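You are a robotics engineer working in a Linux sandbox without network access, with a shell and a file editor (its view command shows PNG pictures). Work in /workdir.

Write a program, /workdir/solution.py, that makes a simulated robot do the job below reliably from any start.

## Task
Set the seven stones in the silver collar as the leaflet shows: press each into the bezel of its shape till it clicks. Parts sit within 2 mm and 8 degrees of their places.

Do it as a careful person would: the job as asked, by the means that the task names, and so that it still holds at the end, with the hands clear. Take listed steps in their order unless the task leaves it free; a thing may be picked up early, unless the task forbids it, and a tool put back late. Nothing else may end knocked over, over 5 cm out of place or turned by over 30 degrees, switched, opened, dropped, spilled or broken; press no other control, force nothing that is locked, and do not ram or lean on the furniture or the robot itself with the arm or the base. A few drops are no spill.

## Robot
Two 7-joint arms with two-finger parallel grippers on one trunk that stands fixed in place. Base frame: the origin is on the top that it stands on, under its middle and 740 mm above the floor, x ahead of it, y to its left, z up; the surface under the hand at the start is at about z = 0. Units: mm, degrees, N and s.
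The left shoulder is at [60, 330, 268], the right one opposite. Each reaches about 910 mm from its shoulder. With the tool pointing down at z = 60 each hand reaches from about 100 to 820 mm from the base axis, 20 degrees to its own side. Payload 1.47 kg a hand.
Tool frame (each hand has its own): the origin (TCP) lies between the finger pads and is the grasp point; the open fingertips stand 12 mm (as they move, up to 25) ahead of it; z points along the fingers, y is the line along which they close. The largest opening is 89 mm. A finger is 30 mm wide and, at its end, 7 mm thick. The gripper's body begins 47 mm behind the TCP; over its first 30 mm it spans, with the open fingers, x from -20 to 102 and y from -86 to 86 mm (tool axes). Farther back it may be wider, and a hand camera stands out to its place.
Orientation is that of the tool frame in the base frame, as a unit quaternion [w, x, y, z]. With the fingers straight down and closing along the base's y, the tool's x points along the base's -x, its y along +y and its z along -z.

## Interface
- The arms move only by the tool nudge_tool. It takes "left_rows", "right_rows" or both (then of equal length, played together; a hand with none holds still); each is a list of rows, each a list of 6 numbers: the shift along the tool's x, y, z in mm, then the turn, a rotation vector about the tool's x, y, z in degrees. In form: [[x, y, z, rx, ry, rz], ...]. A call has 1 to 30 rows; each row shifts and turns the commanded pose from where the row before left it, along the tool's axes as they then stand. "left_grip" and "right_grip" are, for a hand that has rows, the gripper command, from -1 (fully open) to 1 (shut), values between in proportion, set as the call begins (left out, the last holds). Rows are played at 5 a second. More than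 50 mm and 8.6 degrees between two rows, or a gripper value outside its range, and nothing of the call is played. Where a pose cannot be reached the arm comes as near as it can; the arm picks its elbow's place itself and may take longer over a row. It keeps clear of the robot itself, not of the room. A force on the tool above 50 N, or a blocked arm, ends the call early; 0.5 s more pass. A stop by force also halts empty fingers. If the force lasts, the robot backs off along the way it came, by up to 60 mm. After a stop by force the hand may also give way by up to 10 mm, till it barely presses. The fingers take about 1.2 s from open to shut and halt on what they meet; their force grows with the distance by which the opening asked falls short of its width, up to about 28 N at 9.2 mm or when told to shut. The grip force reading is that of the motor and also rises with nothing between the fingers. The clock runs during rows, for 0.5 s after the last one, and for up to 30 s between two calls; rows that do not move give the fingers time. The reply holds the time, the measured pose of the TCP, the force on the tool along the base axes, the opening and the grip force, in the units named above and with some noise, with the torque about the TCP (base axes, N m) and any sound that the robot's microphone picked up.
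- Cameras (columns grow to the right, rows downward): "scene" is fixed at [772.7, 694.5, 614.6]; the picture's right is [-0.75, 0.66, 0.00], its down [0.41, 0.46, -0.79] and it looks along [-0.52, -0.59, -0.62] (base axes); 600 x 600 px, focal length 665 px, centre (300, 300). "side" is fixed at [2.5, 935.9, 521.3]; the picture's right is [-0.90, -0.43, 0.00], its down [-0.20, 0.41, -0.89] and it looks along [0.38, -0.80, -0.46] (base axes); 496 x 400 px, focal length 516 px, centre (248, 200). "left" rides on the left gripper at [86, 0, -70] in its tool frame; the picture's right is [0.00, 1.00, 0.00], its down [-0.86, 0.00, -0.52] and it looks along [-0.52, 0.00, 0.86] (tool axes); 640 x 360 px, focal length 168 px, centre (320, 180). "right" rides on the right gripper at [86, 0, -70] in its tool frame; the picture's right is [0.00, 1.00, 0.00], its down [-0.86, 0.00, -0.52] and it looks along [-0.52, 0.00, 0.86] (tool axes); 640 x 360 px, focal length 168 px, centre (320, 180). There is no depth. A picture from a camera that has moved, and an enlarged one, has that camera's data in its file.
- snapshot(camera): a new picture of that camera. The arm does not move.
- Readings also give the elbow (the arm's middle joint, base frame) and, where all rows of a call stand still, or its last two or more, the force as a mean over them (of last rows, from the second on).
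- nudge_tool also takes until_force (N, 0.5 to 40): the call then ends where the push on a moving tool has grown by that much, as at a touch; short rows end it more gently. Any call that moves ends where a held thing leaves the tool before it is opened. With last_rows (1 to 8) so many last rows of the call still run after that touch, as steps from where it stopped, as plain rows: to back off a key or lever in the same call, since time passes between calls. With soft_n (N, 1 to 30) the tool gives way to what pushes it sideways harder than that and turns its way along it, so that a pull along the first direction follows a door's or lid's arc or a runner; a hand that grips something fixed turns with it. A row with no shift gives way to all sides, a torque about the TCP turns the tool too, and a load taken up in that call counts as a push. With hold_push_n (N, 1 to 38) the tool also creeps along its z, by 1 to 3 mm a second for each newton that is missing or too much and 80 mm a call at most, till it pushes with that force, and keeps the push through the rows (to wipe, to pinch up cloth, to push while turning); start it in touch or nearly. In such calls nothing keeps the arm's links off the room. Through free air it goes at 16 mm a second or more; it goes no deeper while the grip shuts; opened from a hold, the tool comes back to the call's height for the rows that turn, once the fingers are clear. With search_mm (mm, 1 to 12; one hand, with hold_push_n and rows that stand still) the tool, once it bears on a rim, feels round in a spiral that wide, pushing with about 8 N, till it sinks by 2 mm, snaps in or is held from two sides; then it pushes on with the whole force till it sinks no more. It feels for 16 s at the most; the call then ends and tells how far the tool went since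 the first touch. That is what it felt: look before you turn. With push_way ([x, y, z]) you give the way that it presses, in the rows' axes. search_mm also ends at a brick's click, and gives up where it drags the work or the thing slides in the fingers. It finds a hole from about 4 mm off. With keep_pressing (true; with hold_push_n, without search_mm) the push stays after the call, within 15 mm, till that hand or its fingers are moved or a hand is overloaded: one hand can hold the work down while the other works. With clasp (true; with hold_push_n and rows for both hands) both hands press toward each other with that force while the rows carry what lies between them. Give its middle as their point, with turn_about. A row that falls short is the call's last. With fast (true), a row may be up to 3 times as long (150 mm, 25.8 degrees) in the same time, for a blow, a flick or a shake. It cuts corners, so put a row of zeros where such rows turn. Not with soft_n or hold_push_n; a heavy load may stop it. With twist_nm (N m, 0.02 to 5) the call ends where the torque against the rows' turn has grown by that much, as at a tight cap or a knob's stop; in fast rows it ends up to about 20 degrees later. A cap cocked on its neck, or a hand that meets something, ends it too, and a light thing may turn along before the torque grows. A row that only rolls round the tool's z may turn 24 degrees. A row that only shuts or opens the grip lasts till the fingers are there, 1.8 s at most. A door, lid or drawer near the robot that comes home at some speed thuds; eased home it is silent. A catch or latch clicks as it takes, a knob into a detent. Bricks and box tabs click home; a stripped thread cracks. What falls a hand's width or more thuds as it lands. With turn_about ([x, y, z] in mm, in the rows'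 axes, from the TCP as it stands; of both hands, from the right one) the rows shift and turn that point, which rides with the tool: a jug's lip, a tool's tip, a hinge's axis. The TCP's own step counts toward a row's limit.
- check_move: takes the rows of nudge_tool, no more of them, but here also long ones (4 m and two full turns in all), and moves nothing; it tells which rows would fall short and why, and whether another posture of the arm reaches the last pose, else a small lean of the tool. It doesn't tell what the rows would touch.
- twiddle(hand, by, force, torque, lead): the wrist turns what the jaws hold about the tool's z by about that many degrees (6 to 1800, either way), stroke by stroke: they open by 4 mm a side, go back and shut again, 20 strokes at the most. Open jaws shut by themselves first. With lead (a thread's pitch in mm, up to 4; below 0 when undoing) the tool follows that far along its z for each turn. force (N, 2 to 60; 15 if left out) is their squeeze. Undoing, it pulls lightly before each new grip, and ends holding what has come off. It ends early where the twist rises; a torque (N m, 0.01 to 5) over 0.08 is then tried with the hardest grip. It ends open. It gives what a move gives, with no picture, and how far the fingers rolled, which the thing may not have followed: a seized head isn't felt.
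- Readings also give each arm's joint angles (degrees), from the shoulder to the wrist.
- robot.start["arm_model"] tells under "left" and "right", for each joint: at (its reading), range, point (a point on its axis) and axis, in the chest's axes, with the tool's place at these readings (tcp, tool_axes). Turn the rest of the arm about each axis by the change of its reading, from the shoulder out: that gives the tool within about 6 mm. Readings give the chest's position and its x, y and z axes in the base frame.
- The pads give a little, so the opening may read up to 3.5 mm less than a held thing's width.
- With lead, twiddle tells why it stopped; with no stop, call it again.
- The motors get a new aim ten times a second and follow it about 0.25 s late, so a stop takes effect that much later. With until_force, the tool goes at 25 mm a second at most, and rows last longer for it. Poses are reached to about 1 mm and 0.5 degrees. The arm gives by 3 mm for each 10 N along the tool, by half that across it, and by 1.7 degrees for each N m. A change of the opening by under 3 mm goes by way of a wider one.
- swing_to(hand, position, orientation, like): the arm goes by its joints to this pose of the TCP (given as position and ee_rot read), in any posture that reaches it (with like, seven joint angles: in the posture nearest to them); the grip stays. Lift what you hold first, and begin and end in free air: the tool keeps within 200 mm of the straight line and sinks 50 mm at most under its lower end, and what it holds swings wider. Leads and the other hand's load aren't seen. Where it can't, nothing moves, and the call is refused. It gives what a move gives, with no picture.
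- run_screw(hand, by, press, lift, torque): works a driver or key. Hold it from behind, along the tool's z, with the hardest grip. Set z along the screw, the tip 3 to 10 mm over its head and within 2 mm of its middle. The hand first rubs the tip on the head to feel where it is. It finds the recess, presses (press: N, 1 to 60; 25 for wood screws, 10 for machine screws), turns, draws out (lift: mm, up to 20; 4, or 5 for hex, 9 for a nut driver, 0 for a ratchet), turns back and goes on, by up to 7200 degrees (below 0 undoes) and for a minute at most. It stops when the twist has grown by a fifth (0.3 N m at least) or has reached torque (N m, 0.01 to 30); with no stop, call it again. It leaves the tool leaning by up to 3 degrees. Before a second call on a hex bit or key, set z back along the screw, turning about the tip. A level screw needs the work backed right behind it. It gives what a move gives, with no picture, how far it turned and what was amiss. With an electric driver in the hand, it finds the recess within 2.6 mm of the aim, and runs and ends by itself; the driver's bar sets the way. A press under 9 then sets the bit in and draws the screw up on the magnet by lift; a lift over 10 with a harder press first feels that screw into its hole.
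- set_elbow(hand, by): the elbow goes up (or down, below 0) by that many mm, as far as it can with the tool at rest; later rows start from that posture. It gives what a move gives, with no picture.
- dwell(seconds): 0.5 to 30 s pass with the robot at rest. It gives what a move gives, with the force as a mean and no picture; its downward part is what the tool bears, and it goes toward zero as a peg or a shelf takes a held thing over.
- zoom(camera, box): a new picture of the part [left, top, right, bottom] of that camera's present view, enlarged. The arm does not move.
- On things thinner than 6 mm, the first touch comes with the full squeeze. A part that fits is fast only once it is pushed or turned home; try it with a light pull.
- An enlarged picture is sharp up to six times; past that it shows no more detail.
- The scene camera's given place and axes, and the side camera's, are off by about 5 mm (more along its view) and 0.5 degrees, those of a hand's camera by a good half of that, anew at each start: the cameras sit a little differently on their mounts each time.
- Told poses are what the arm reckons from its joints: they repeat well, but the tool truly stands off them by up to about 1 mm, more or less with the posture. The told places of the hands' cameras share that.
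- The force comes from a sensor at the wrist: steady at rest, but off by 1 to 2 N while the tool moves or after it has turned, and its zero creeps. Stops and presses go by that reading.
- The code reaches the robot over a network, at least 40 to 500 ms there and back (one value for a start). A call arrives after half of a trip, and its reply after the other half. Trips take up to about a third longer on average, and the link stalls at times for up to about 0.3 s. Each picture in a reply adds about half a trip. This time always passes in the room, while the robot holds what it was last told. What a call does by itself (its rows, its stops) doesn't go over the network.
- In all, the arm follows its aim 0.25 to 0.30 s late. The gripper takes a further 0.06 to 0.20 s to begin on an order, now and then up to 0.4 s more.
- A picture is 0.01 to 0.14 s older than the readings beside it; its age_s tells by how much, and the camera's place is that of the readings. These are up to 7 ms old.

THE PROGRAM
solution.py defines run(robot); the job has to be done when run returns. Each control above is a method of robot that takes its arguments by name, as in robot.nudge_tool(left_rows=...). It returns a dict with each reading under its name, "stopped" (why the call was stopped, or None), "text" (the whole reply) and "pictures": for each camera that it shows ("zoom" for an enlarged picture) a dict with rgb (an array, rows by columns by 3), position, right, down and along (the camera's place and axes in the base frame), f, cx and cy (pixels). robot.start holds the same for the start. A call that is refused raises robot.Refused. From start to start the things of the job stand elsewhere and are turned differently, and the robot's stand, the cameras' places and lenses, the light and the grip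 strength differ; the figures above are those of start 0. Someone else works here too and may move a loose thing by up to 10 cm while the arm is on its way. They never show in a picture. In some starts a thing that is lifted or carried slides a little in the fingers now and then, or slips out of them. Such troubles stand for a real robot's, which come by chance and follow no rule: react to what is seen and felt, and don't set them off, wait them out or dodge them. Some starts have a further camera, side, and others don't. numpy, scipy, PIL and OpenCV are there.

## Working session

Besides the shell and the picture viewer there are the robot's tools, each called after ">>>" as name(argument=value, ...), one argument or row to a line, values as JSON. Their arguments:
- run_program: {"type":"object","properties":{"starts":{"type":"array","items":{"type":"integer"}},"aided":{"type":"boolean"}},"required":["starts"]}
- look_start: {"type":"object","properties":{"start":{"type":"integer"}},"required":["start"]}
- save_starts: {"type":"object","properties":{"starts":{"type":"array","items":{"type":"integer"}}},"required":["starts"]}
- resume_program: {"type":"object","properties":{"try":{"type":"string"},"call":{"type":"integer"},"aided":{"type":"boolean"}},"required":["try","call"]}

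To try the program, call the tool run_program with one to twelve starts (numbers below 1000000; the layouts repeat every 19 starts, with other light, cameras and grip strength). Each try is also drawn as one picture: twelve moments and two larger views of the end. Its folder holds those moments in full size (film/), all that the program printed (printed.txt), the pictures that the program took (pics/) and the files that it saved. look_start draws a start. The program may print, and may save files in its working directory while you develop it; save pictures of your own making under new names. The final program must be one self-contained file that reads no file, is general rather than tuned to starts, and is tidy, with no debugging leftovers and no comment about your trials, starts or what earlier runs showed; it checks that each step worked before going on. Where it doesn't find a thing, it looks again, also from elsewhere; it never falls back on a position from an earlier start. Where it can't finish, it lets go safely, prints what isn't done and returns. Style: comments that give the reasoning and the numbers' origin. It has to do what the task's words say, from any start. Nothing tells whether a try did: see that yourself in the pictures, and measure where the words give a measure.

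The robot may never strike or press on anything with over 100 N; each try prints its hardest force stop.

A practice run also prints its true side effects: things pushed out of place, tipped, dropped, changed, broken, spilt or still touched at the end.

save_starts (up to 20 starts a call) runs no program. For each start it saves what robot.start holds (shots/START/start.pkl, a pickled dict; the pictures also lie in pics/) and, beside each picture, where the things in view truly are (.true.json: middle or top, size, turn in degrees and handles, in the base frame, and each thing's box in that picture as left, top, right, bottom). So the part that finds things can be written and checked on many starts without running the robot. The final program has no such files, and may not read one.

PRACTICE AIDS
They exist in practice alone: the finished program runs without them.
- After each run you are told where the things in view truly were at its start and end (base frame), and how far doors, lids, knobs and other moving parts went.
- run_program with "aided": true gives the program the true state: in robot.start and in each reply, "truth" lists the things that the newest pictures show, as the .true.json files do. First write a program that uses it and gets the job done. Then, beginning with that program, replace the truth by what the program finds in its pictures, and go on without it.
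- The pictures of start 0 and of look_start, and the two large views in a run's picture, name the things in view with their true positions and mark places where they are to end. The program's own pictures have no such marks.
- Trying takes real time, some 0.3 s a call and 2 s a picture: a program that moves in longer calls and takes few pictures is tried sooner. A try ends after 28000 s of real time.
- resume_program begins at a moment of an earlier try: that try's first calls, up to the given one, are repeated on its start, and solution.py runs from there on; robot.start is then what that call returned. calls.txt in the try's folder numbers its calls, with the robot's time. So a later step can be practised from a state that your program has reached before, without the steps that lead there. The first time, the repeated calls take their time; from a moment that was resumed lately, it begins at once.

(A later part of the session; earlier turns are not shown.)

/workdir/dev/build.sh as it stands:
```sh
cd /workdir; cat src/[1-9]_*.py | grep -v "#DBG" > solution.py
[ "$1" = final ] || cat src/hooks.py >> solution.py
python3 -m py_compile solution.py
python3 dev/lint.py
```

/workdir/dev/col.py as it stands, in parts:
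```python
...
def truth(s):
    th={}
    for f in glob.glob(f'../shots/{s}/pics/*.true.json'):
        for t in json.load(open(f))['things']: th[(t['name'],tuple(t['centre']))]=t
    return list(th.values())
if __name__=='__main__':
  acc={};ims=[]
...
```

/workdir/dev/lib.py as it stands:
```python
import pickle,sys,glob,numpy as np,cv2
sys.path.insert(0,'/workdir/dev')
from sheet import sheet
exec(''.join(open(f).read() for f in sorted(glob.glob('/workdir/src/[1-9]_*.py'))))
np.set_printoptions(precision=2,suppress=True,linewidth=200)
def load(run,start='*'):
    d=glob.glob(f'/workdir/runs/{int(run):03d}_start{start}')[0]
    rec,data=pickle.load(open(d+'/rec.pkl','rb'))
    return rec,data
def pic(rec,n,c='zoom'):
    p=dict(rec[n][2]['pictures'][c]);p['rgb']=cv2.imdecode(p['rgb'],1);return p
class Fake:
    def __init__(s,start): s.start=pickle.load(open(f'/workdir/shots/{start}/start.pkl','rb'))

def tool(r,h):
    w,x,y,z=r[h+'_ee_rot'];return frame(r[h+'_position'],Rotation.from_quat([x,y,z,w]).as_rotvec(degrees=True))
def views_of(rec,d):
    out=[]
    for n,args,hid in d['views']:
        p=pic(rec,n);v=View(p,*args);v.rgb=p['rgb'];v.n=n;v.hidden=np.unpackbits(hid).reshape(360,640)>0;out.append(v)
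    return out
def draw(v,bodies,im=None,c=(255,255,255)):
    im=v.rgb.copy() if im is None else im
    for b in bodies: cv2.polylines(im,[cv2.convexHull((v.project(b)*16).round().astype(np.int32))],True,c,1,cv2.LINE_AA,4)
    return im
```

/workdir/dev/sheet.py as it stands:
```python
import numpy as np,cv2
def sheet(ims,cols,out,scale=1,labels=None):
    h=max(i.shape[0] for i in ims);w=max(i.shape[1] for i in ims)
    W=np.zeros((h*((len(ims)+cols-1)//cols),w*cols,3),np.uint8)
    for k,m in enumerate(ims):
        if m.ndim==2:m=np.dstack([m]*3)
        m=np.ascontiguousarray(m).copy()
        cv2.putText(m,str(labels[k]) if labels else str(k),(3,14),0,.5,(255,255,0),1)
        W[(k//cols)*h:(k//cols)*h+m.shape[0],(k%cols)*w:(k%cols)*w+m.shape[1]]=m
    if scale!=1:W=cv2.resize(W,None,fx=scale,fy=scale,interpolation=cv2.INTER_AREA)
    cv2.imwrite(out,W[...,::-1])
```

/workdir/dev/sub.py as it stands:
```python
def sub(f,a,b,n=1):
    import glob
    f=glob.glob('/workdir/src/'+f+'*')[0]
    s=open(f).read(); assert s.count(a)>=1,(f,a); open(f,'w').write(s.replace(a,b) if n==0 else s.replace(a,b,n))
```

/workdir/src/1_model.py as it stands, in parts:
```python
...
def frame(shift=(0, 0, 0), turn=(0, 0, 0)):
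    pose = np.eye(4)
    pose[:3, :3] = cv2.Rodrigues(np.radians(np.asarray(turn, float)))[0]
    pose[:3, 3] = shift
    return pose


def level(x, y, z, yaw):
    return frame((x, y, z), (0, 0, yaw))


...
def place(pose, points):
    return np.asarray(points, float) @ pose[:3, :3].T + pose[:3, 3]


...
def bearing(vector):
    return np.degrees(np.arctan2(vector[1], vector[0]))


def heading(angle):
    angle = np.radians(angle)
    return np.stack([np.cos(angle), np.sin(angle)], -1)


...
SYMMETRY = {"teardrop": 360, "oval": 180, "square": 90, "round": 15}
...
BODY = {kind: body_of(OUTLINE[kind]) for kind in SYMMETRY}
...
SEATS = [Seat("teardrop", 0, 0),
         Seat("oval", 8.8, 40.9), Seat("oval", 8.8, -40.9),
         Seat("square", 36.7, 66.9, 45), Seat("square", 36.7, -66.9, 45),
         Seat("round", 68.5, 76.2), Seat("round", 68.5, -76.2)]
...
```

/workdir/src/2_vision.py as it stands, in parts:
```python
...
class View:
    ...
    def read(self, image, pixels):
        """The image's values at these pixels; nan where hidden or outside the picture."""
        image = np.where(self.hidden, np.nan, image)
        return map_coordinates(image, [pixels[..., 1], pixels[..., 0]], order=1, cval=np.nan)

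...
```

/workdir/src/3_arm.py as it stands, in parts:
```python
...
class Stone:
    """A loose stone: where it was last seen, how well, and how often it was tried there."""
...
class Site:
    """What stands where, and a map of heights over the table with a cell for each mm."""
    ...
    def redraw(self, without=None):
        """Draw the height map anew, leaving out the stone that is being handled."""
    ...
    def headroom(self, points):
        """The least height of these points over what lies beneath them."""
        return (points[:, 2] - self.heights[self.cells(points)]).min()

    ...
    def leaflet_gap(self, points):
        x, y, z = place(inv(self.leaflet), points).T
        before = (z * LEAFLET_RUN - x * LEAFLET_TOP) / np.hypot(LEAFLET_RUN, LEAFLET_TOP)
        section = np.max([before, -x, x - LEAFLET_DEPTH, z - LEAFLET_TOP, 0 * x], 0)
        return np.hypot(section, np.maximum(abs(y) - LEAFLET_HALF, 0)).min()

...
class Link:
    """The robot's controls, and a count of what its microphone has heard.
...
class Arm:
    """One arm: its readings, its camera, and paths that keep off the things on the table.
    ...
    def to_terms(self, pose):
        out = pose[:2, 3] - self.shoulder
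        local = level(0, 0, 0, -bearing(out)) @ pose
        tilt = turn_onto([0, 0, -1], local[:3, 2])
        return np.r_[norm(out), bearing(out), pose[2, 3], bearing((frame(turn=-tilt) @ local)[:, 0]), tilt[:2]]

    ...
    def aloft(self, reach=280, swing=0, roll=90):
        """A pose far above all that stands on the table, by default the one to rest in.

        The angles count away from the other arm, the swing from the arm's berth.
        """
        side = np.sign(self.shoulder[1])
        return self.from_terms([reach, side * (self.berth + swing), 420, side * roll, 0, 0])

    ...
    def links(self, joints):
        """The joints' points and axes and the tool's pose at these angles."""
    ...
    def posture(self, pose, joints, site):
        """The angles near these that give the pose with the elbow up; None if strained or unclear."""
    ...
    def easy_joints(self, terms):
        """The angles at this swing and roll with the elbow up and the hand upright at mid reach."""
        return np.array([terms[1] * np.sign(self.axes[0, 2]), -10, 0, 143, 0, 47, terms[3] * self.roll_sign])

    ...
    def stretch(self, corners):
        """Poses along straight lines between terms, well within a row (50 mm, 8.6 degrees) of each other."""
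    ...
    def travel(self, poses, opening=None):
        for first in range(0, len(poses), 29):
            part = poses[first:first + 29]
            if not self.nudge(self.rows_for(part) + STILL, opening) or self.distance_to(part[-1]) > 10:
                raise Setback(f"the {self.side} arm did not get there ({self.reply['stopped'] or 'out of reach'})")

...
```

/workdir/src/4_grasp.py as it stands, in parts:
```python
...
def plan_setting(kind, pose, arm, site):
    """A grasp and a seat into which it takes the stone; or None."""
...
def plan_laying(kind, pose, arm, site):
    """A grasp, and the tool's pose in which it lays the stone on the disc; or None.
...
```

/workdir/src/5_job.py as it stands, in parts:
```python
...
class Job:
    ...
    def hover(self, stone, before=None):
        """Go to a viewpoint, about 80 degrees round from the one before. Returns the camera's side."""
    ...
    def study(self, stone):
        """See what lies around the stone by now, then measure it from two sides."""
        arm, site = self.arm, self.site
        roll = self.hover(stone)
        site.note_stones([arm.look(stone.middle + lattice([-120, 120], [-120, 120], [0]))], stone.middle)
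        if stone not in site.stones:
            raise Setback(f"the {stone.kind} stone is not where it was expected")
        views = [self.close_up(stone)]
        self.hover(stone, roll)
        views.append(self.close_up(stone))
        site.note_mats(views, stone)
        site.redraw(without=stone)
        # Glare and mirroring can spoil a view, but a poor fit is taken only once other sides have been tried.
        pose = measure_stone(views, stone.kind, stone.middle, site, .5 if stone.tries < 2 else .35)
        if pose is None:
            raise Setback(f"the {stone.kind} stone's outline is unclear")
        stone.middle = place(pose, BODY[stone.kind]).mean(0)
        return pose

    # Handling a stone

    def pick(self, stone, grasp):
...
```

```bash
cd /workdir/dev; cat t2.py; cat t4.py; ./lg 22 1009 355 362 | grep -v "edges\|gold" | cut -c1-200;  ./lg 22 1009 386 396 | grep -v "edges\|gold" | cut -c1-200
```

```text
# offline planning over all layouts with true poses
from lib import *
import json,time
from col import truth
Arm.confirms=lambda s,p:True;Arm.raise_elbow=lambda s:None
for st in map(int,sys.argv[1:]) if sys.argv[1:] else range(19):
    T=truth(st); T=list(T.values()) if isinstance(T,dict) else T
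    R=Fake(st);arms=[Arm(Link(R),'left'),Arm(Link(R),'right')]
    c=[t for t in T if 'collar' in t['name']][0];l=[t for t in T if 'leaflet' in t['name']][0]
    collar=level(*c['centre'][:2],24,c['yaw']+90)@frame((-61.5,0,0));leaf=level(*l['centre'][:2],0,l['yaw']+90)@frame((-96.5,0,0))
    site=Site(collar,leaf,[a.shoulder for a in arms])
    mats=[level(*t['centre'],t['yaw']) for t in T if 'mat' in t['name']]
    for m in mats: cv2.fillConvexPoly(site.mats,cv2.convexHull(np.stack(site.cells(place(m,lattice([-70,70],[-70,70],[0])))[::-1],1).astype(np.int32)),5.)
    P={}
    for t in T:
        k=t['name'].split()[0]
        if k in SYMMETRY:
            s=Stone(k,np.array(t['centre']));site.stones.append(s)
            turn=(0,0,0)
            if t['tilt']:
                m=min(mats,key=lambda m:norm(m[:3,3]-s.middle));loc=place(inv(m),s.middle);i=np.argmax(abs(loc[:2]));o=m[:3,i]*np.sign(loc[i]);turn=np.cross([0,0,1],o)*t['tilt']
            p=frame(s.middle,turn)@level(0,0,0,t['yaw']+(45 if k=='square' else 90))@frame((5 if k=='teardrop' else 0,0,-6.3))
            site.redraw(without=s);P[s]=raised(p,-site.height_over_ground(place(p,BODY[k])))
    job=Job(R);job.arms=arms;job.site=site
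    out=[]
    for a in arms:
        for terms in ((280, 0, 90), (380, -60, 0), (280, 0, 0), (500, -35, -60)):
            if not a.can_hold(a.aloft(*terms),site,hand_points(OPEN),0):out.append(f'NOALOFT{terms}')
    for s in sorted(P,key=lambda s:list(SYMMETRY).index(s.kind)):
        a=min(arms,key=lambda a:norm(a.shoulder-s.middle[:2]));job.arm=a
        def trav(poses,opening=None,a=a):
            j=a.joints
            for p in poses:
                jj=a.posture(p,j,site);j=j if jj is None else jj
            a.reply=dict(a.reply);a.reply[a.side+'_position']=poses[-1][:3,3];a.reply[a.side+'_ee_rot']=np.roll(Rotation.from_matrix(poses[-1][:3,:3]).as_quat(),1);a.reply[a.side+'_joint angles']=j
        a.travel=trav;a.travel(a.stretch([a.to_terms(a.pose),a.to_terms(a.aloft())]));a.reply[a.side+"_joint angles"]=a.posture(a.aloft(),a.easy_joints(a.to_terms(a.aloft())),site)
        t0=time.time()
        try: r1=job.hover(s);r2=job.hover(s,r1)
        except Setback as e: out.append('NOVIEW')
        pl=plan_setting(s.kind,P[s],a,site);tag='set'
        if not pl: pl=plan_laying(s.kind,P[s],a,site);tag='LAY'
        if pl:
            g=pl[0];out.append(f"{s.kind[:2]} {tag} l{180-tilt_of(g.hold):.0f} {time.time()-t0:.1f}s")
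        else: out.append(f'{s.kind[:2]} NONE {s.middle} {time.time()-t0:.1f}s')
        site.stones.remove(s);site.filled.append(pl[1] if tag=='set' else site.free_seats(s.kind)[0])
    print(st,' | '.join(out),flush=True)
# offline planning for overturned / on-side stones
from lib import *
import json,time
from col import truth
Arm.confirms=lambda s,p:True;Arm.raise_elbow=lambda s:None
rng=np.random.default_rng(int(sys.argv[2]) if sys.argv[2:] else 0)
def rest(kind,pose,site):
    "let it settle: base, or side"
    t=tilt_of(pose);c=place(pose,MIDDLE)
    if t>125: p=level(*c,bearing(pose[:,0]))@DOWN@frame(-MIDDLE)
    elif t<55: p=level(*c,bearing(pose[:,0]))@frame(-MIDDLE)
    else:
        z=np.r_[pose[:2,2],0];z/=norm(z)
        p=frame(c,turn_onto(pose[:3,2],z));p[:3,:3]=p[:3,:3]@pose[:3,:3]
        com=np.r_[-2.2 if kind=='teardrop' else 0,0]
        h=lambda a:-(place(p@level(0,0,0,a),at_height(OUTLINE[kind]-com,0))[:,2].min()-c[2])
        a=0
        if kind!='round':
            for _ in range(100):
                a=min((a,a+7.5,a-7.5),key=h)
            a=min(np.arange(a-7,a+7,.2),key=h)
        p=p@level(0,0,0,a)@frame(-MIDDLE)
    return raised(p,-site.headroom(place(p,BODY[kind])))
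for it in range(int(sys.argv[1])):
    st=int(rng.integers(19))
    T=truth(st); T=list(T.values()) if isinstance(T,dict) else T
    R=Fake(st);arms=[Arm(Link(R),'left'),Arm(Link(R),'right')]
    c=[t for t in T if 'collar' in t['name']][0];l=[t for t in T if 'leaflet' in t['name']][0]
    collar=level(*c['centre'][:2],24,c['yaw']+90)@frame((-61.5,0,0));leaf=level(*l['centre'][:2],0,l['yaw']+90)@frame((-96.5,0,0))
    site=Site(collar,leaf,[a.shoulder for a in arms])
    k=list(SYMMETRY)[it%4]
    site.filled=SEATS[:[s.kind for s in SEATS].index(k)]
    t=[t for t in T if t['name'].startswith(k)][0]
    f=rng.random()**2
    xy=np.array(t['centre'][:2])*(1-f)+f*collar[:2,3]+rng.normal(size=2)*30
    p=level(*xy,40,rng.random()*360)@DOWN;site.redraw()
    p=raised(p,-site.headroom(place(p,BODY[k])))
    if site.leaflet_gap(place(p,BODY[k]))<1: continue
    job=Job(R);job.arms=arms;job.site=site
    out=[]
    for a in arms:
        def trav(poses,opening=None,a=a):
            j=a.joints
            for p in poses:
                jj=a.posture(p,j,site);j=j if jj is None else jj
            a.reply=dict(a.reply);a.reply[a.side+'_position']=poses[-1][:3,3];a.reply[a.side+'_ee_rot']=np.roll(Rotation.from_matrix(poses[-1][:3,:3]).as_quat(),1);a.reply[a.side+'_joint angles']=j
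        a.travel=trav;a.travel(a.stretch([a.to_terms(a.pose),a.to_terms(a.aloft())]));a.reply[a.side+"_joint angles"]=a.posture(a.aloft(),a.easy_joints(a.to_terms(a.aloft())),site)
    a=min(arms,key=lambda a:norm(a.shoulder-xy));job.arm=a
    for step in range(4):
        s=Stone(k,place(p,BODY[k]).mean(0));t0=time.time()
        try: r1=job.hover(s);r2=job.hover(s,r1)
        except Setback as e: out.append('NOVIEW')
        pl=plan_setting(k,p,a,site)
        if pl: out.append('set');break
        pl=plan_laying(k,p,a,site)
        if not pl: out.append(f'NONE {time.time()-t0:.0f}s');break
        g,goal=pl;q=goal@g.hold
        sg=lambda T:(180-tilt_of(T))*np.sign(T[2,0])
        out.append(f"pick {sg(g.tool):.0f} y{g.tool[2,1]:.1f} w{g.width} lay {sg(goal):.0f} tilt {tilt_of(q):.0f} fall {place(q,BODY[k])[:,2].min()-DISC_TOP:.1f} at {place(g.hold,[0,0,4.25])[[0,2]]-[0,tip_length(g.width)]} {time.time()-t0:.0f}s")
        p=rest(k,q,site)
    print(st,k[:2],xy.round(),' | '.join(out),flush=True)
[356 479s] . l 8 {left: -1.0} [182.9, 147.9, 79.3] F [0.9, -0.6, 0.7] w 88.7 q [53, -28, 3, 169, 2, 49, -39] 
[357 479s] stones 1 ro(189,166) w23 e4
[360 481s] . l 6 {left: -1.0} [178.1, 156.0, 80.3] F [1.6, -1.1, 1.2] w 88.7 q [60, -29, -4, 169, -2, 51, -75] 
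[361 483s] . l 6 {left: -1.0} [174.0, 163.1, 79.6] F [2.6, -1.9, 1.6] w 88.7 q [66, -28, -12, 168, -7, 54, -111] 
[362 483s] STONE round [189.22 169.55 6.3 ] yaw -22.5 tilt 0.0 | err [0.22 0.55 0.3 ] dyaw 0.0 truetilt 0 cpu 0.4
[362 483s] PLAN set left None cpu 0.0
[362 483s] PLAN lay left None cpu 1.6
[362 483s] SETBACK in advance the left hand finds no grip on the round stone
[386 519s] PLAN set right (hold [ 10. 0. -29.9 0. 0. -105. ] w 18.0 open 28.0 tooltilt 0, 5, roll, -78) cpu 0.0
[387 522s] . r 1 {right: 0.37} [188.1, 187.0, 79.9] F [-0.5, 0.8, -0.1] w 28.4 q [62, 24, 15, 112, -8, 45, 6] 
[389 524s] . r 6 {right: 0.37} [183.1, 178.8, 75.2] F [-0.6, 1.2, -0.2] w 28.4 q [68, 22, 9, 115, -5, 43, 42] 
[390 526s] . r 6 {right: 0.37} [178.6, 169.5, 69.2] F [-0.2, 0.3, 0.5] w 28.4 q [73, 21, 3, 118, -2, 41, 80] 
[391 526s] RECHECK ((-0.0), ([ 0.01, -0.16, -0. ]), round [188.94 169.65 6.3 ] yaw -106.6 tilt 0.0 | err [-0.06 0.65 0.3 ] dyaw 0.0 truetilt 0) 0.98
[392 529s] . r 11 {until_force: 5} [178.8, 169.6, 35.1] F [-0.1, 0.1, 0.2] w 28.4 q [73, 25, 3, 118, -2, 37, 80] 
[393 530s] . r 3 {until_force: 5} [179.1, 170.0, 30.8] F [0.1, 0.2, 0.0] w 28.4 q [73, 26, 3, 118, -2, 36, 80] 
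[394 532s] . r 1 {right: 1.0} [179.0, 169.8, 30.7] F [-0.2, 0.1, -0.2] w 18.0 q [74, 26, 3, 119, -3, 35, 80] 
[395 533s] . r 5 [179.1, 169.7, 76.0] F [0.3, 0.0, -0.6] w 18.0 q [73, 20, 4, 118, -2, 42, 80] 
```

```bash
cd /workdir/dev; python3 - <<'E'
from sub import sub
sub('5','''        stone.middle = place(pose, BODY[stone.kind]).mean(0)
        return pose
''','''        stone.middle = place(pose, BODY[stone.kind]).mean(0)
        if stone.kind == "round":       # with the board's heading, it can be pinched right beside the board
            return pose @ level(0, 0, 0, bearing((inv(pose) @ site.board)[:, 0]))
        return pose
''')
s=open('t2.py').read()
s=s.replace("t['yaw']+(45 if k=='square' else 90))","0 if k=='round' else t['yaw']+(45 if k=='square' else 90))")
open('t2.py','w').write(s)
E
python3 t2.py 2
cat > t16.py <<'E'
# offline planning for upright stones beside the board's wall
from lib import *
import json,time
from col import truth
from multiprocessing import Pool
Arm.confirms=lambda s,p:True;Arm.raise_elbow=lambda s:None
def one(it):
    rng=np.random.default_rng(it)
    st=int(rng.integers(19))
    T=truth(st); T=list(T.values()) if isinstance(T,dict) else T
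    R=Fake(st);arms=[Arm(Link(R),'left'),Arm(Link(R),'right')]
    c=[t for t in T if 'collar' in t['name']][0];l=[t for t in T if 'leaflet' in t['name']][0]
    collar=level(*c['centre'][:2],24,c['yaw']+90)@frame((-61.5,0,0));leaf=level(*l['centre'][:2],0,l['yaw']+90)@frame((-96.5,0,0))
    site=Site(collar,leaf,[a.shoulder for a in arms])
    k=list(SYMMETRY)[it%4]
    site.filled=SEATS[:[s.kind for s in SEATS].index(k)];site.redraw()
    p=level(0,0,0,0 if k=='round' else rng.random()*360);b=place(p,BODY[k]);gap=rng.random()*8;side=rng.integers(3)
    xy=[(-52-gap-b[:,0].max(),rng.uniform(-130,130)),(rng.uniform(-50,150),131+gap-b[:,1].min()),(rng.uniform(-50,150),-131-gap-b[:,1].max())][side]
    p=collar@frame((*xy,-24))@p
    job=Job(R);job.arms=arms;job.site=site
    out=[]
    for a in sorted(arms,key=lambda a:norm(a.shoulder-p[:2,3])):
        def trav(poses,opening=None,a=a):
            j=a.joints
            for p in poses:
                jj=a.posture(p,j,site);j=j if jj is None else jj
            a.reply=dict(a.reply);a.reply[a.side+'_position']=poses[-1][:3,3];a.reply[a.side+'_ee_rot']=np.roll(Rotation.from_matrix(poses[-1][:3,:3]).as_quat(),1);a.reply[a.side+'_joint angles']=j
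        a.travel=trav;a.travel(a.stretch([a.to_terms(a.pose),a.to_terms(a.aloft())]));a.reply[a.side+"_joint angles"]=a.posture(a.aloft(),a.easy_joints(a.to_terms(a.aloft())),site)
        job.arm=a;s=Stone(k,place(p,BODY[k]).mean(0))
        out.append(round(norm(a.shoulder-p[:2,3])))
        try: r1=job.hover(s);r2=job.hover(s,r1)
        except Setback as e: out.append('NOVIEW');continue
        if plan_setting(k,p,a,site) or plan_laying(k,p,a,site): out.append('ok');break
        out.append('NONE')
    return it,st,k[:2],side,p[:2,3].round(),round(gap,1),round(bearing(p[:,0])),out
if __name__=='__main__':
    with Pool(4) as P: R=P.map(one,range(int(sys.argv[1])))
    for r in R:
        if r[-1][1]!='ok': print(*r)
E
nproc; time OMP_NUM_THREADS=1 python3 t16.py 200
```

```text
2 te set l0 0.1s | ov LAY l25 1.3s | ov set l0 0.1s | sq LAY l30 1.2s | sq set l0 0.1s | ro LAY l35 1.2s | ro LAY l15 1.4s
2
16 10 te 1 [376. 215.] 0.8 155 [336, 'NONE', 630, 'NONE']
real	1m4.835s
user	2m0.287s
sys	0m1.092s
```

```bash
cd /workdir/dev; python3 - <<'E'
s=open('t16.py').read()
a=s.index("    p=level(0,0,0,0 if");b=s.index("    job=Job(R)")
s=s[:a]+'''    while 1:
        t=rng.choice([t for t in T if t['name'].startswith(k)])
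        p=level(*(t['centre'][:2]+rng.uniform(50,100)*heading(rng.random()*360)),0,0 if k=='round' else rng.random()*360);b=place(p,BODY[k])
        if site.headroom(b)>-1 and site.leaflet_gap(b)>1 and min(norm(p[:2,3]-a.shoulder) for a in arms)>80 and norm(p[:2,3])>55 and p[0,3]>0: break
'''+s[b:]
s=s.replace("side,p[:2,3].round(),round(gap,1)","p[:2,3].round(),'leaf',place(inv(leaf),p[:3,3])[:2].round()")
open('t17.py','w').write(s)
E
time OMP_NUM_THREADS=1 python3 t17.py 400
```

```text
55 18 ro [140. 306.] leaf [-415.  374.] 0 [84, 'NONE', 641, 'NONE']
68 9 te [ 106. -263.] leaf [-364. -276.] -135 [82, 'NONE', 595, 'NONE']
88 9 te [ 117. -260.] leaf [-354. -273.] -112 [90, 'NONE', 593, 'ok']
191 2 ro [126. 256.] leaf [-357.   67.] 0 [100, 'NONE', 589, 'ok']
242 14 sq [ 43. 234.] leaf [-450.  283.] 45 [98, 'NONE', 564, 'NONE']
290 5 sq [117. 267.] leaf [-412.  312.] 47 [85, 'NONE', 599, 'NONE']
354 13 sq [ 582. -197.] leaf [  54. -235.] -15 [539, 'NONE', 742, 'NONE']
374 14 sq [118. 266.] leaf [-377.  317.] -15 [87, 'NONE', 599, 'NONE']
real	2m14.952s
user	4m25.966s
sys	0m1.179s
```

```bash
cd /workdir; bash dev/build.sh
```

```text
(no output)
```

>>> run_program(
  starts=[1005,1011,1009,1013,1014,1015,1016,1017,1018,1019,1024,1043],
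  aided=true,
)

```text
start 1005: the program ran to its end; ended at 486 s after 385 calls; force stops 0; side effects: none; picture: runs/023_start1005/film.png
truly, at the start (base frame, mm): teardrop stone middle [190.0, 146.0, 6.0], turned -20.0 degrees; oval stone middle [729.0, -83.0, 6.0], turned 177.0 degrees; oval stone middle [346.0, 204.0, 6.0], turned -16.0 degrees; square stone middle [467.0, 131.0, 6.0], turned -64.0 degrees; square stone middle [227.0, -122.0, 9.0], turned 57.0 degrees; round stone middle [727.0, 168.0, 6.0], turned 173.0 degrees; round stone middle [800.0, -13.0, 11.0], turned -88.0 degrees; silver collar middle [520.0, -13.0, 25.0], turned 180.0 degrees; leaflet middle [614.0, -243.0, 133.0], turned -175.0 degrees; beige stone mat middle [291.0, -44.0, 3.0], turned -170.0 degrees; beige stone mat middle [733.0, 44.0, 3.0], turned -174.0 degrees
truly, at the end (base frame, mm): teardrop stone middle [521.0, 54.0, 31.0], turned 180.0 degrees; oval stone middle [562.0, 40.0, 31.0], turned 180.0 degrees; oval stone middle [481.0, 41.0, 31.0], turned 1.0 degrees; square stone middle [454.0, 13.0, 31.0], turned 0.0 degrees; square stone middle [588.0, 12.0, 31.0], turned 90.0 degrees; round stone middle [598.0, -19.0, 31.0], turned 143.0 degrees; round stone middle [445.0, -19.0, 31.0], turned -73.0 degrees; leaflet middle [615.0, -242.0, 133.0], turned -175.0 degrees
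Trying again: the right arm touched something.
All seven stones are set.

start 1011: the program ran to its end; ended at 627 s after 383 calls; force stops 0; side effects: none; picture: runs/023_start1011/film.png
truly, at the start (base frame, mm): teardrop stone middle [129.0, -139.0, 6.0], turned -151.0 degrees; oval stone middle [149.0, -76.0, 6.0], turned -108.0 degrees; oval stone middle [229.0, -102.0, 6.0], turned -157.0 degrees; square stone middle [372.0, 130.0, 6.0], turned 34.0 degrees; square stone middle [481.0, -319.0, 6.0], turned -151.0 degrees; round stone middle [427.0, 175.0, 6.0], turned 128.0 degrees; round stone middle [219.0, 291.0, 11.0], turned -91.0 degrees; beige stone mat middle [340.0, -265.0, 3.0], turned -90.0 degrees; leaflet middle [629.0, -44.0, 133.0], turned -89.0 degrees; silver collar middle [363.0, -30.0, 25.0], turned -90.0 degrees; beige stone mat middle [260.0, 244.0, 3.0], turned -98.0 degrees
truly, at the end (base frame, mm): teardrop stone middle [296.0, -29.0, 31.0], turned -92.0 degrees; oval stone middle [311.0, 12.0, 31.0], turned -91.0 degrees; oval stone middle [309.0, -70.0, 31.0], turned -91.0 degrees; square stone middle [339.0, 37.0, 31.0], turned 89.0 degrees; square stone middle [337.0, -97.0, 31.0], turned -92.0 degrees; round stone middle [371.0, 46.0, 31.0], turned 157.0 degrees; round stone middle [369.0, -107.0, 31.0], turned -122.0 degrees
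Trying again: the square stone sits badly in the fingers.
All seven stones are set.

start 1009: the program ran to its end; ended at 826 s after 647 calls; force stops 0; side effects: none; picture: runs/023_start1009/film.png
truly, at the start (base frame, mm): teardrop stone middle [201.0, -63.0, 11.0], turned -12.0 degrees; oval stone middle [104.0, 192.0, 6.0], turned -17.0 degrees; oval stone middle [285.0, -149.0, 10.0], turned 52.0 degrees; square stone middle [153.0, 237.0, 6.0], turned -55.0 degrees; square stone middle [265.0, -96.0, 10.0], turned 33.0 degrees; round stone middle [157.0, 329.0, 6.0], turned 81.0 degrees; round stone middle [189.0, 169.0, 6.0], turned 112.0 degrees; silver collar middle [313.0, 120.0, 25.0], turned -90.0 degrees; leaflet middle [580.0, 189.0, 133.0], turned -90.0 degrees; beige stone mat middle [193.0, -120.0, 3.0], turned -58.0 degrees; beige stone mat middle [290.0, 355.0, 3.0], turned -90.0 degrees
truly, at the end (base frame, mm): teardrop stone middle [246.0, 121.0, 31.0], turned -88.0 degrees; oval stone middle [63.0, 258.0, 6.0], turned -29.0 degrees; oval stone middle [260.0, 162.0, 31.0], turned -90.0 degrees; square stone middle [153.0, 237.0, 6.0], turned -55.0 degrees; square stone middle [266.0, -94.0, 10.0], turned 24.0 degrees; round stone middle [157.0, 329.0, 6.0], turned 81.0 degrees; round stone middle [189.0, 169.0, 6.0], turned 112.0 degrees; beige stone mat middle [290.0, 355.0, 3.0], turned -90.0 degrees
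Trying again: the oval stone is no longer in the fingers.
Trying again: the oval stone is not where it was expected.
Trying again: the oval stone is not where it was expected.
Trying again: the oval stone no longer lies as it was measured.
Trying again: the oval stone is not where it was expected.
Trying again: the left hand finds no grip on the oval stone.
Trying again: the left hand finds no grip on the oval stone.
Trying again: the left hand finds no grip on the oval stone.
Trying again: the left hand finds no grip on the oval stone.
Trying again: the left hand finds no grip on the oval stone.
Trying again: the left hand finds no grip on the oval stone.
Trying again: the left hand finds no grip on the oval stone.
Trying again: the left hand finds no grip on the oval stone.
Trying again: the left hand finds no grip on the oval stone.
Trying again: the left hand finds no grip on the oval stone.
Trying again: the left hand finds no grip on the oval stone.
Trying again: the left hand finds no grip on the oval stone.
Trying again: the left hand finds no grip on the oval stone.
Trying again: the left hand finds no grip on the oval stone.
Trying again: the left hand finds no grip on the oval stone.
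Trying again: the left hand finds no grip on the oval stone.
Trying again: the left hand finds no grip on the oval stone.
Trying again: the left hand finds no grip on the oval stone.
Trying again: the left hand finds no grip on the oval stone.
Trying again: the left hand finds no grip on the oval stone.
Trying again: the left hand finds no grip on the oval stone.
Trying again: the left hand finds no grip on the oval stone.
Trying again: the left hand finds no grip on the oval stone.
Not done: the next oval stone could not be set. Not set: oval, square, square, round, round.

start 1013: the program ran to its end; ended at 487 s after 362 calls; force stops 0; side effects: none; picture: runs/023_start1013/film.png
truly, at the start (base frame, mm): teardrop stone middle [316.0, -231.0, 11.0], turned 132.0 degrees; oval stone middle [169.0, 54.0, 6.0], turned 155.0 degrees; oval stone middle [139.0, -146.0, 6.0], turned -40.0 degrees; square stone middle [453.0, 218.0, 6.0], turned -53.0 degrees; square stone middle [412.0, -350.0, 6.0], turned 17.0 degrees; round stone middle [202.0, 133.0, 6.0], turned 13.0 degrees; round stone middle [446.0, 271.0, 6.0], turned 93.0 degrees; leaflet middle [612.0, 54.0, 133.0], turned -84.0 degrees; silver collar middle [363.0, 20.0, 25.0], turned -90.0 degrees; beige stone mat middle [359.0, -206.0, 3.0], turned -93.0 degrees; beige stone mat middle [340.0, 255.0, 3.0], turned -90.0 degrees
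truly, at the end (base frame, mm): teardrop stone middle [297.0, 21.0, 31.0], turned -91.0 degrees; oval stone middle [311.0, 62.0, 31.0], turned -91.0 degrees; oval stone middle [310.0, -20.0, 31.0], turned -92.0 degrees; square stone middle [340.0, 88.0, 31.0], turned 0.0 degrees; square stone middle [338.0, -46.0, 31.0], turned 89.0 degrees; round stone middle [370.0, -56.0, 31.0], turned 0.0 degrees; round stone middle [372.0, 97.0, 31.0], turned 78.0 degrees
Trying again: the oval stone is not where it was expected.
Trying again: the round stone is no longer in the fingers.
All seven stones are set.

start 1014: the program ran to its end; ended at 594 s after 377 calls; force stops 0; side effects: none; picture: runs/023_start1014/film.png
truly, at the start (base frame, mm): teardrop stone middle [491.0, -360.0, 6.0], turned 42.0 degrees; oval stone middle [385.0, 205.0, 6.0], turned -149.0 degrees; oval stone middle [171.0, -229.0, 6.0], turned 18.0 degrees; square stone middle [157.0, 236.0, 10.0], turned 169.0 degrees; square stone middle [159.0, -45.0, 6.0], turned 161.0 degrees; round stone middle [218.0, 30.0, 6.0], turned -72.0 degrees; round stone middle [428.0, 278.0, 6.0], turned 30.0 degrees; leaflet middle [597.0, -107.0, 133.0], turned -88.0 degrees; beige stone mat middle [340.0, -265.0, 3.0], turned -90.0 degrees; silver collar middle [363.0, -30.0, 25.0], turned -90.0 degrees; beige stone mat middle [236.0, 188.0, 3.0], turned -86.0 degrees
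truly, at the end (base frame, mm): teardrop stone middle [297.0, -29.0, 31.0], turned -91.0 degrees; oval stone middle [311.0, 12.0, 31.0], turned -90.0 degrees; oval stone middle [310.0, -70.0, 31.0], turned -91.0 degrees; square stone middle [340.0, 37.0, 31.0], turned 178.0 degrees; square stone middle [338.0, -97.0, 31.0], turned 88.0 degrees; round stone middle [372.0, 46.0, 31.0], turned -57.0 degrees; round stone middle [369.0, -106.0, 31.0], turned 0.0 degrees
Trying again: the teardrop stone is no longer in the fingers.
All seven stones are set.

start 1015: the program ran to its end; ended at 622 s after 390 calls; force stops 0; side effects: none; picture: runs/023_start1015/film.png
truly, at the start (base frame, mm): teardrop stone middle [254.0, 222.0, 6.0], turned 141.0 degrees; oval stone middle [336.0, 312.0, 11.0], turned -164.0 degrees; oval stone middle [456.0, -155.0, 6.0], turned 90.0 degrees; square stone middle [179.0, 163.0, 6.0], turned 74.0 degrees; square stone middle [380.0, -74.0, 6.0], turned 172.0 degrees; round stone middle [453.0, 309.0, 11.0], turned 137.0 degrees; round stone middle [438.0, 263.0, 11.0], turned 114.0 degrees; beige stone mat middle [383.0, 300.0, 3.0], turned -113.0 degrees; leaflet middle [592.0, -20.0, 133.0], turned -90.0 degrees; beige stone mat middle [340.0, -165.0, 3.0], turned -90.0 degrees; silver collar middle [363.0, 70.0, 25.0], turned -90.0 degrees
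truly, at the end (base frame, mm): teardrop stone middle [297.0, 70.0, 31.0], turned -90.0 degrees; oval stone middle [311.0, 111.0, 31.0], turned -90.0 degrees; oval stone middle [311.0, 29.0, 31.0], turned -85.0 degrees; square stone middle [339.0, 137.0, 31.0], turned 90.0 degrees; square stone middle [339.0, 3.0, 31.0], turned 90.0 degrees; round stone middle [371.0, 146.0, 31.0], turned 77.0 degrees; round stone middle [370.0, -7.0, 31.0], turned 85.0 degrees; beige stone mat middle [383.0, 300.0, 3.0], turned -113.0 degrees
Trying again: the oval stone no longer lies as it was measured.
Trying again: the oval stone is not where it was expected.
All seven stones are set.

start 1016: the program ran to its end; ended at 586 s after 431 calls; force stops 0; side effects: none; picture: runs/023_start1016/film.png
truly, at the start (base frame, mm): teardrop stone middle [149.0, -181.0, 11.0], turned -20.0 degrees; oval stone middle [351.0, 301.0, 9.0], turned -84.0 degrees; oval stone middle [361.0, -335.0, 6.0], turned 147.0 degrees; square stone middle [359.0, 205.0, 11.0], turned -107.0 degrees; square stone middle [326.0, -201.0, 6.0], turned -89.0 degrees; round stone middle [151.0, 131.0, 6.0], turned 135.0 degrees; round stone middle [410.0, 188.0, 6.0], turned 47.0 degrees; leaflet middle [572.0, 5.0, 133.0], turned -91.0 degrees; silver collar middle [313.0, -30.0, 25.0], turned -90.0 degrees; beige stone mat middle [202.0, -243.0, 3.0], turned -96.0 degrees; beige stone mat middle [295.0, 222.0, 3.0], turned -90.0 degrees
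truly, at the end (base frame, mm): teardrop stone middle [247.0, -30.0, 31.0], turned -89.0 degrees; oval stone middle [261.0, 11.0, 31.0], turned 91.0 degrees; oval stone middle [260.0, -71.0, 31.0], turned 89.0 degrees; square stone middle [289.0, 37.0, 31.0], turned -90.0 degrees; square stone middle [288.0, -97.0, 31.0], turned -90.0 degrees; round stone middle [320.0, -106.0, 31.0], turned 149.0 degrees; round stone middle [321.0, 46.0, 31.0], turned 2.0 degrees
Trying again: the oval stone is no longer in the fingers.
Trying again: the oval stone is not where it was expected.
Trying again: the round stone is no longer in the fingers.
Trying again: the round stone is not where it was expected.
All seven stones are set.

start 1017: the program ran to its end; ended at 524 s after 382 calls; force stops 0; side effects: none; picture: runs/023_start1017/film.png
truly, at the start (base frame, mm): teardrop stone middle [425.0, -260.0, 6.0], turned 144.0 degrees; oval stone middle [164.0, 344.0, 11.0], turned 98.0 degrees; oval stone middle [427.0, -88.0, 6.0], turned 37.0 degrees; square stone middle [240.0, 235.0, 11.0], turned -83.0 degrees; square stone middle [257.0, -217.0, 11.0], turned -102.0 degrees; round stone middle [371.0, 370.0, 6.0], turned -92.0 degrees; round stone middle [454.0, 223.0, 6.0], turned 175.0 degrees; beige stone mat middle [296.0, -149.0, 3.0], turned -80.0 degrees; silver collar middle [363.0, 70.0, 25.0], turned -90.0 degrees; leaflet middle [621.0, 100.0, 133.0], turned -89.0 degrees; beige stone mat middle [246.0, 296.0, 3.0], turned -77.0 degrees
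truly, at the end (base frame, mm): teardrop stone middle [297.0, 71.0, 31.0], turned -90.0 degrees; oval stone middle [311.0, 111.0, 31.0], turned 90.0 degrees; oval stone middle [311.0, 30.0, 31.0], turned 90.0 degrees; square stone middle [338.0, 3.0, 31.0], turned -91.0 degrees; square stone middle [339.0, 137.0, 31.0], turned -91.0 degrees; round stone middle [370.0, -6.0, 31.0], turned -138.0 degrees; round stone middle [371.0, 147.0, 31.0], turned -95.0 degrees; beige stone mat middle [246.0, 296.0, 3.0], turned -77.0 degrees
All seven stones are set.

start 1018: the program ran to its end; ended at 426 s after 313 calls; force stops 0; side effects: none; picture: runs/023_start1018/film.png
truly, at the start (base frame, mm): teardrop stone middle [259.0, -199.0, 10.0], turned -37.0 degrees; oval stone middle [387.0, 501.0, 6.0], turned 79.0 degrees; oval stone middle [402.0, -175.0, 6.0], turned -82.0 degrees; square stone middle [312.0, 306.0, 11.0], turned 101.0 degrees; square stone middle [162.0, 13.0, 6.0], turned -102.0 degrees; round stone middle [456.0, 291.0, 6.0], turned 65.0 degrees; round stone middle [228.0, 140.0, 6.0], turned -112.0 degrees; leaflet middle [603.0, 133.0, 133.0], turned -92.0 degrees; silver collar middle [363.0, 120.0, 25.0], turned -90.0 degrees; beige stone mat middle [274.0, -117.0, 3.0], turned -77.0 degrees; beige stone mat middle [341.0, 370.0, 3.0], turned -86.0 degrees
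truly, at the end (base frame, mm): teardrop stone middle [297.0, 124.0, 31.0], turned -93.0 degrees; oval stone middle [313.0, 164.0, 31.0], turned 83.0 degrees; oval stone middle [309.0, 82.0, 31.0], turned -93.0 degrees; square stone middle [342.0, 189.0, 31.0], turned 87.0 degrees; square stone middle [336.0, 55.0, 31.0], turned -93.0 degrees; round stone middle [374.0, 197.0, 31.0], turned 18.0 degrees; round stone middle [367.0, 44.0, 31.0], turned -158.0 degrees; beige stone mat middle [341.0, 370.0, 3.0], turned -86.0 degrees
Trying again: the oval stone is not where it was expected.
All seven stones are set.

start 1019: the program ran to its end; ended at 593 s after 456 calls; force stops 0; side effects: none; picture: runs/023_start1019/film.png
truly, at the start (base frame, mm): teardrop stone middle [445.0, -158.0, 6.0], turned 164.0 degrees; oval stone middle [281.0, 216.0, 11.0], turned -59.0 degrees; oval stone middle [394.0, -246.0, 10.0], turned 111.0 degrees; square stone middle [236.0, 412.0, 6.0], turned -84.0 degrees; square stone middle [203.0, 43.0, 6.0], turned 24.0 degrees; round stone middle [246.0, 338.0, 11.0], turned -152.0 degrees; round stone middle [422.0, 276.0, 6.0], turned -121.0 degrees; beige stone mat middle [305.0, -207.0, 3.0], turned -63.0 degrees; silver collar middle [363.0, 70.0, 25.0], turned -90.0 degrees; beige stone mat middle [300.0, 283.0, 3.0], turned -98.0 degrees; leaflet middle [612.0, 90.0, 133.0], turned -89.0 degrees
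truly, at the end (base frame, mm): teardrop stone middle [297.0, 71.0, 31.0], turned -90.0 degrees; oval stone middle [311.0, 112.0, 31.0], turned 88.0 degrees; oval stone middle [310.0, 30.0, 31.0], turned 89.0 degrees; square stone middle [340.0, 137.0, 31.0], turned 179.0 degrees; square stone middle [338.0, 3.0, 31.0], turned -1.0 degrees; round stone middle [370.0, -6.0, 31.0], turned 166.0 degrees; round stone middle [372.0, 146.0, 31.0], turned -166.0 degrees; beige stone mat middle [300.0, 283.0, 3.0], turned -98.0 degrees
Trying again: the teardrop stone is no longer in the fingers.
Trying again: the teardrop stone is not where it was expected.
Trying again: the teardrop stone is no longer in the fingers.
Trying again: the teardrop stone is not where it was expected.
All seven stones are set.

start 1024: the program ran to its end; ended at 497 s after 391 calls; force stops 0; side effects: none; picture: runs/023_start1024/film.png
truly, at the start (base frame, mm): teardrop stone middle [190.0, 146.0, 6.0], turned -20.0 degrees; oval stone middle [729.0, -83.0, 6.0], turned 177.0 degrees; oval stone middle [346.0, 204.0, 6.0], turned -16.0 degrees; square stone middle [467.0, 131.0, 6.0], turned -64.0 degrees; square stone middle [227.0, -122.0, 9.0], turned 57.0 degrees; round stone middle [727.0, 168.0, 6.0], turned 173.0 degrees; round stone middle [800.0, -13.0, 11.0], turned -88.0 degrees; beige stone mat middle [291.0, -44.0, 3.0], turned -170.0 degrees; silver collar middle [520.0, -13.0, 25.0], turned 180.0 degrees; leaflet middle [614.0, -243.0, 133.0], turned -175.0 degrees
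truly, at the end (base frame, mm): teardrop stone middle [521.0, 54.0, 31.0], turned 179.0 degrees; oval stone middle [562.0, 40.0, 31.0], turned -180.0 degrees; oval stone middle [481.0, 40.0, 31.0], turned 0.0 degrees; square stone middle [454.0, 13.0, 31.0], turned -1.0 degrees; square stone middle [588.0, 12.0, 31.0], turned 90.0 degrees; round stone middle [598.0, -20.0, 31.0], turned 143.0 degrees; round stone middle [445.0, -19.0, 31.0], turned -73.0 degrees; leaflet middle [614.0, -243.0, 133.0], turned -175.0 degrees
Trying again: the right arm touched something.
All seven stones are set.

start 1043: the program ran to its end; ended at 499 s after 398 calls; force stops 0; side effects: none; picture: runs/023_start1043/film.png
truly, at the start (base frame, mm): teardrop stone middle [190.0, 146.0, 6.0], turned -20.0 degrees; oval stone middle [729.0, -83.0, 6.0], turned 177.0 degrees; oval stone middle [346.0, 204.0, 6.0], turned -16.0 degrees; square stone middle [467.0, 131.0, 6.0], turned -64.0 degrees; square stone middle [227.0, -122.0, 9.0], turned 57.0 degrees; round stone middle [727.0, 168.0, 6.0], turned 173.0 degrees; round stone middle [800.0, -13.0, 11.0], turned -88.0 degrees; leaflet middle [614.0, -243.0, 133.0], turned -175.0 degrees; silver collar middle [520.0, -13.0, 25.0], turned 180.0 degrees; beige stone mat middle [291.0, -44.0, 3.0], turned -170.0 degrees
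truly, at the end (base frame, mm): teardrop stone middle [522.0, 54.0, 31.0], turned 179.0 degrees; oval stone middle [563.0, 40.0, 31.0], turned -180.0 degrees; oval stone middle [481.0, 41.0, 31.0], turned 0.0 degrees; square stone middle [455.0, 13.0, 31.0], turned -90.0 degrees; square stone middle [588.0, 12.0, 31.0], turned 89.0 degrees; round stone middle [598.0, -20.0, 31.0], turned 141.0 degrees; round stone middle [445.0, -19.0, 31.0], turned -74.0 degrees; leaflet middle [614.0, -243.0, 133.0], turned -175.0 degrees
Trying again: the teardrop stone no longer lies as it was measured.
Trying again: the teardrop stone is not where it was expected.
Trying again: the square stone is no longer in the fingers.
All seven stones are set.
```

```bash
cd /workdir/dev; for s in 1005 1024; do grep "leaflet err" ../runs/023_start$s/log.txt; grep -B7 -A1 "SETBACK in advance the right arm touched" ../runs/023_start$s/log.txt | grep -v "edges\|RECH" | cut -c1-210; done; cat > t18.py <<'E'
from lib import *
rec,data=load(23,1024)
R=Fake(17);a=Arm(Link(R),'right')
L=level(614,-243,0,-175+90)@frame((-96.5,0,0))
site=Site(np.eye(4),L,[a.shoulder])
print(a.links(np.zeros(7))[0]-np.r_[a.shoulder,0])
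for r,s in ((22,1005),(23,1005),(23,1024),(23,1043)):
  rec,data=load(r,s);print(s)
  for n,(name,k,rep) in enumerate(rec):
    if isinstance(rep,dict) and 'right_rows' in k and 'right_position' in rep:
        P,A,T=a.links(np.array(rep['right_joint angles']))
        wrist=place(T,[0,0,-247])
        g=site.leaflet_gap(np.linspace(P[3],P[4],8));g2=site.leaflet_gap(np.linspace(wrist,P[6],3));g3=site.leaflet_gap(np.linspace(P[3],P[4],80))
        knee=P[4]-A[4]*((P[4]-P[3])@A[4]);g4=site.leaflet_gap(np.linspace(knee,P[4],80))
        if min(g,g2)<90: print(n,np.array([g,g2,g3,g4]).round(),np.array(rep['right_joint angles']).round(),[x for x in rep if 'leant' in x])
E
python3 t18.py
```

```text
[8 21s] leaflet err [2.85 1.84 0.  ] -0.4
[155 202s] STONE oval [729.32 -83.33   6.3 ] yaw 86.8 tilt 0.0 | err [ 0.32 -0.33  0.3 ] dyaw -0.2 truetilt 0 cpu 0.5
[156 202s] PLAN set right ('hold [ -0.     0.   -29.89   0.    -0.   180.  ] w 19.9 open 29.9 tooltilt 0', 1, 'roll', 67) cpu 0.0
[157 205s]    . nudge r 1 {'right_grip': 0.33} [738.6, -71.1, 79.7] F [0.9, -1.3, 2.3] w 30.0 q [6, 54, 24, 68, -25, 49, -27] 
[159 206s]    . nudge r 5 {'right_grip': 0.33} [728.9, -83.2, 69.7] F [0.6, -1.1, 1.0] w 30.0 q [10, 68, 27, 40, -26, 76, -59] 
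[161 210s]    . nudge r 11 {'until_force': 5} [731.1, -83.1, 38.0] F [-0.1, 0.1, 0.4] w 30.0 q [10, 69, 26, 43, -26, 71, -58] {'the r': ''}
[161 210s] SETBACK in advance the right arm touched something
[162 211s]    . nudge r 4  [730.6, -82.8, 77.5] F [-0.1, -0.1, 0.0] w 30.0 q [10, 67, 27, 41, -25, 76, -59] {'the r': ''}
[9 21s] leaflet err [-3.43  7.29  0.  ] -0.2
[160 207s] STONE oval [727.89 -83.84   6.3 ] yaw 87.1 tilt 0.0 | err [-1.11 -0.84  0.3 ] dyaw 0.1 truetilt 0 cpu 0.5
[161 207s] PLAN set right ('hold [ -0.     0.   -29.89   0.    -0.   180.  ] w 19.9 open 29.9 tooltilt 0', 1, 'roll', 67) cpu 0.0
[162 210s]    . nudge r 1 {'right_grip': 0.33} [736.6, -71.8, 79.4] F [0.1, -0.1, -0.2] w 29.4 q [5, 54, 26, 68, -26, 50, -27] 
[164 211s]    . nudge r 5 {'right_grip': 0.33} [728.6, -83.7, 70.6] F [0.3, 0.2, -0.3] w 29.4 q [10, 67, 28, 42, -27, 75, -58] 
[166 215s]    . nudge r 12 {'until_force': 5} [729.0, -83.9, 36.4] F [0.1, 0.1, 0.0] w 29.4 q [9, 69, 28, 44, -27, 71, -58] {'the r': ''}
[166 215s] SETBACK in advance the right arm touched something
[167 216s]    . nudge r 4  [727.9, -83.3, 78.1] F [-0.1, 0.0, -0.2] w 29.4 q [10, 66, 28, 42, -26, 76, -59] {'the r': ''}
[[   0.      0.    268.  ]
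 [  -0.      0.    268.  ]
 [  -0.03    0.02  561.01]
 [  52.47    0.06  561.08]
 [ -25.13    0.06  903.61]
 [ -25.13    0.06  903.61]
 [-101.11    0.08 1000.63]]
1005
1005
1024
1043
```

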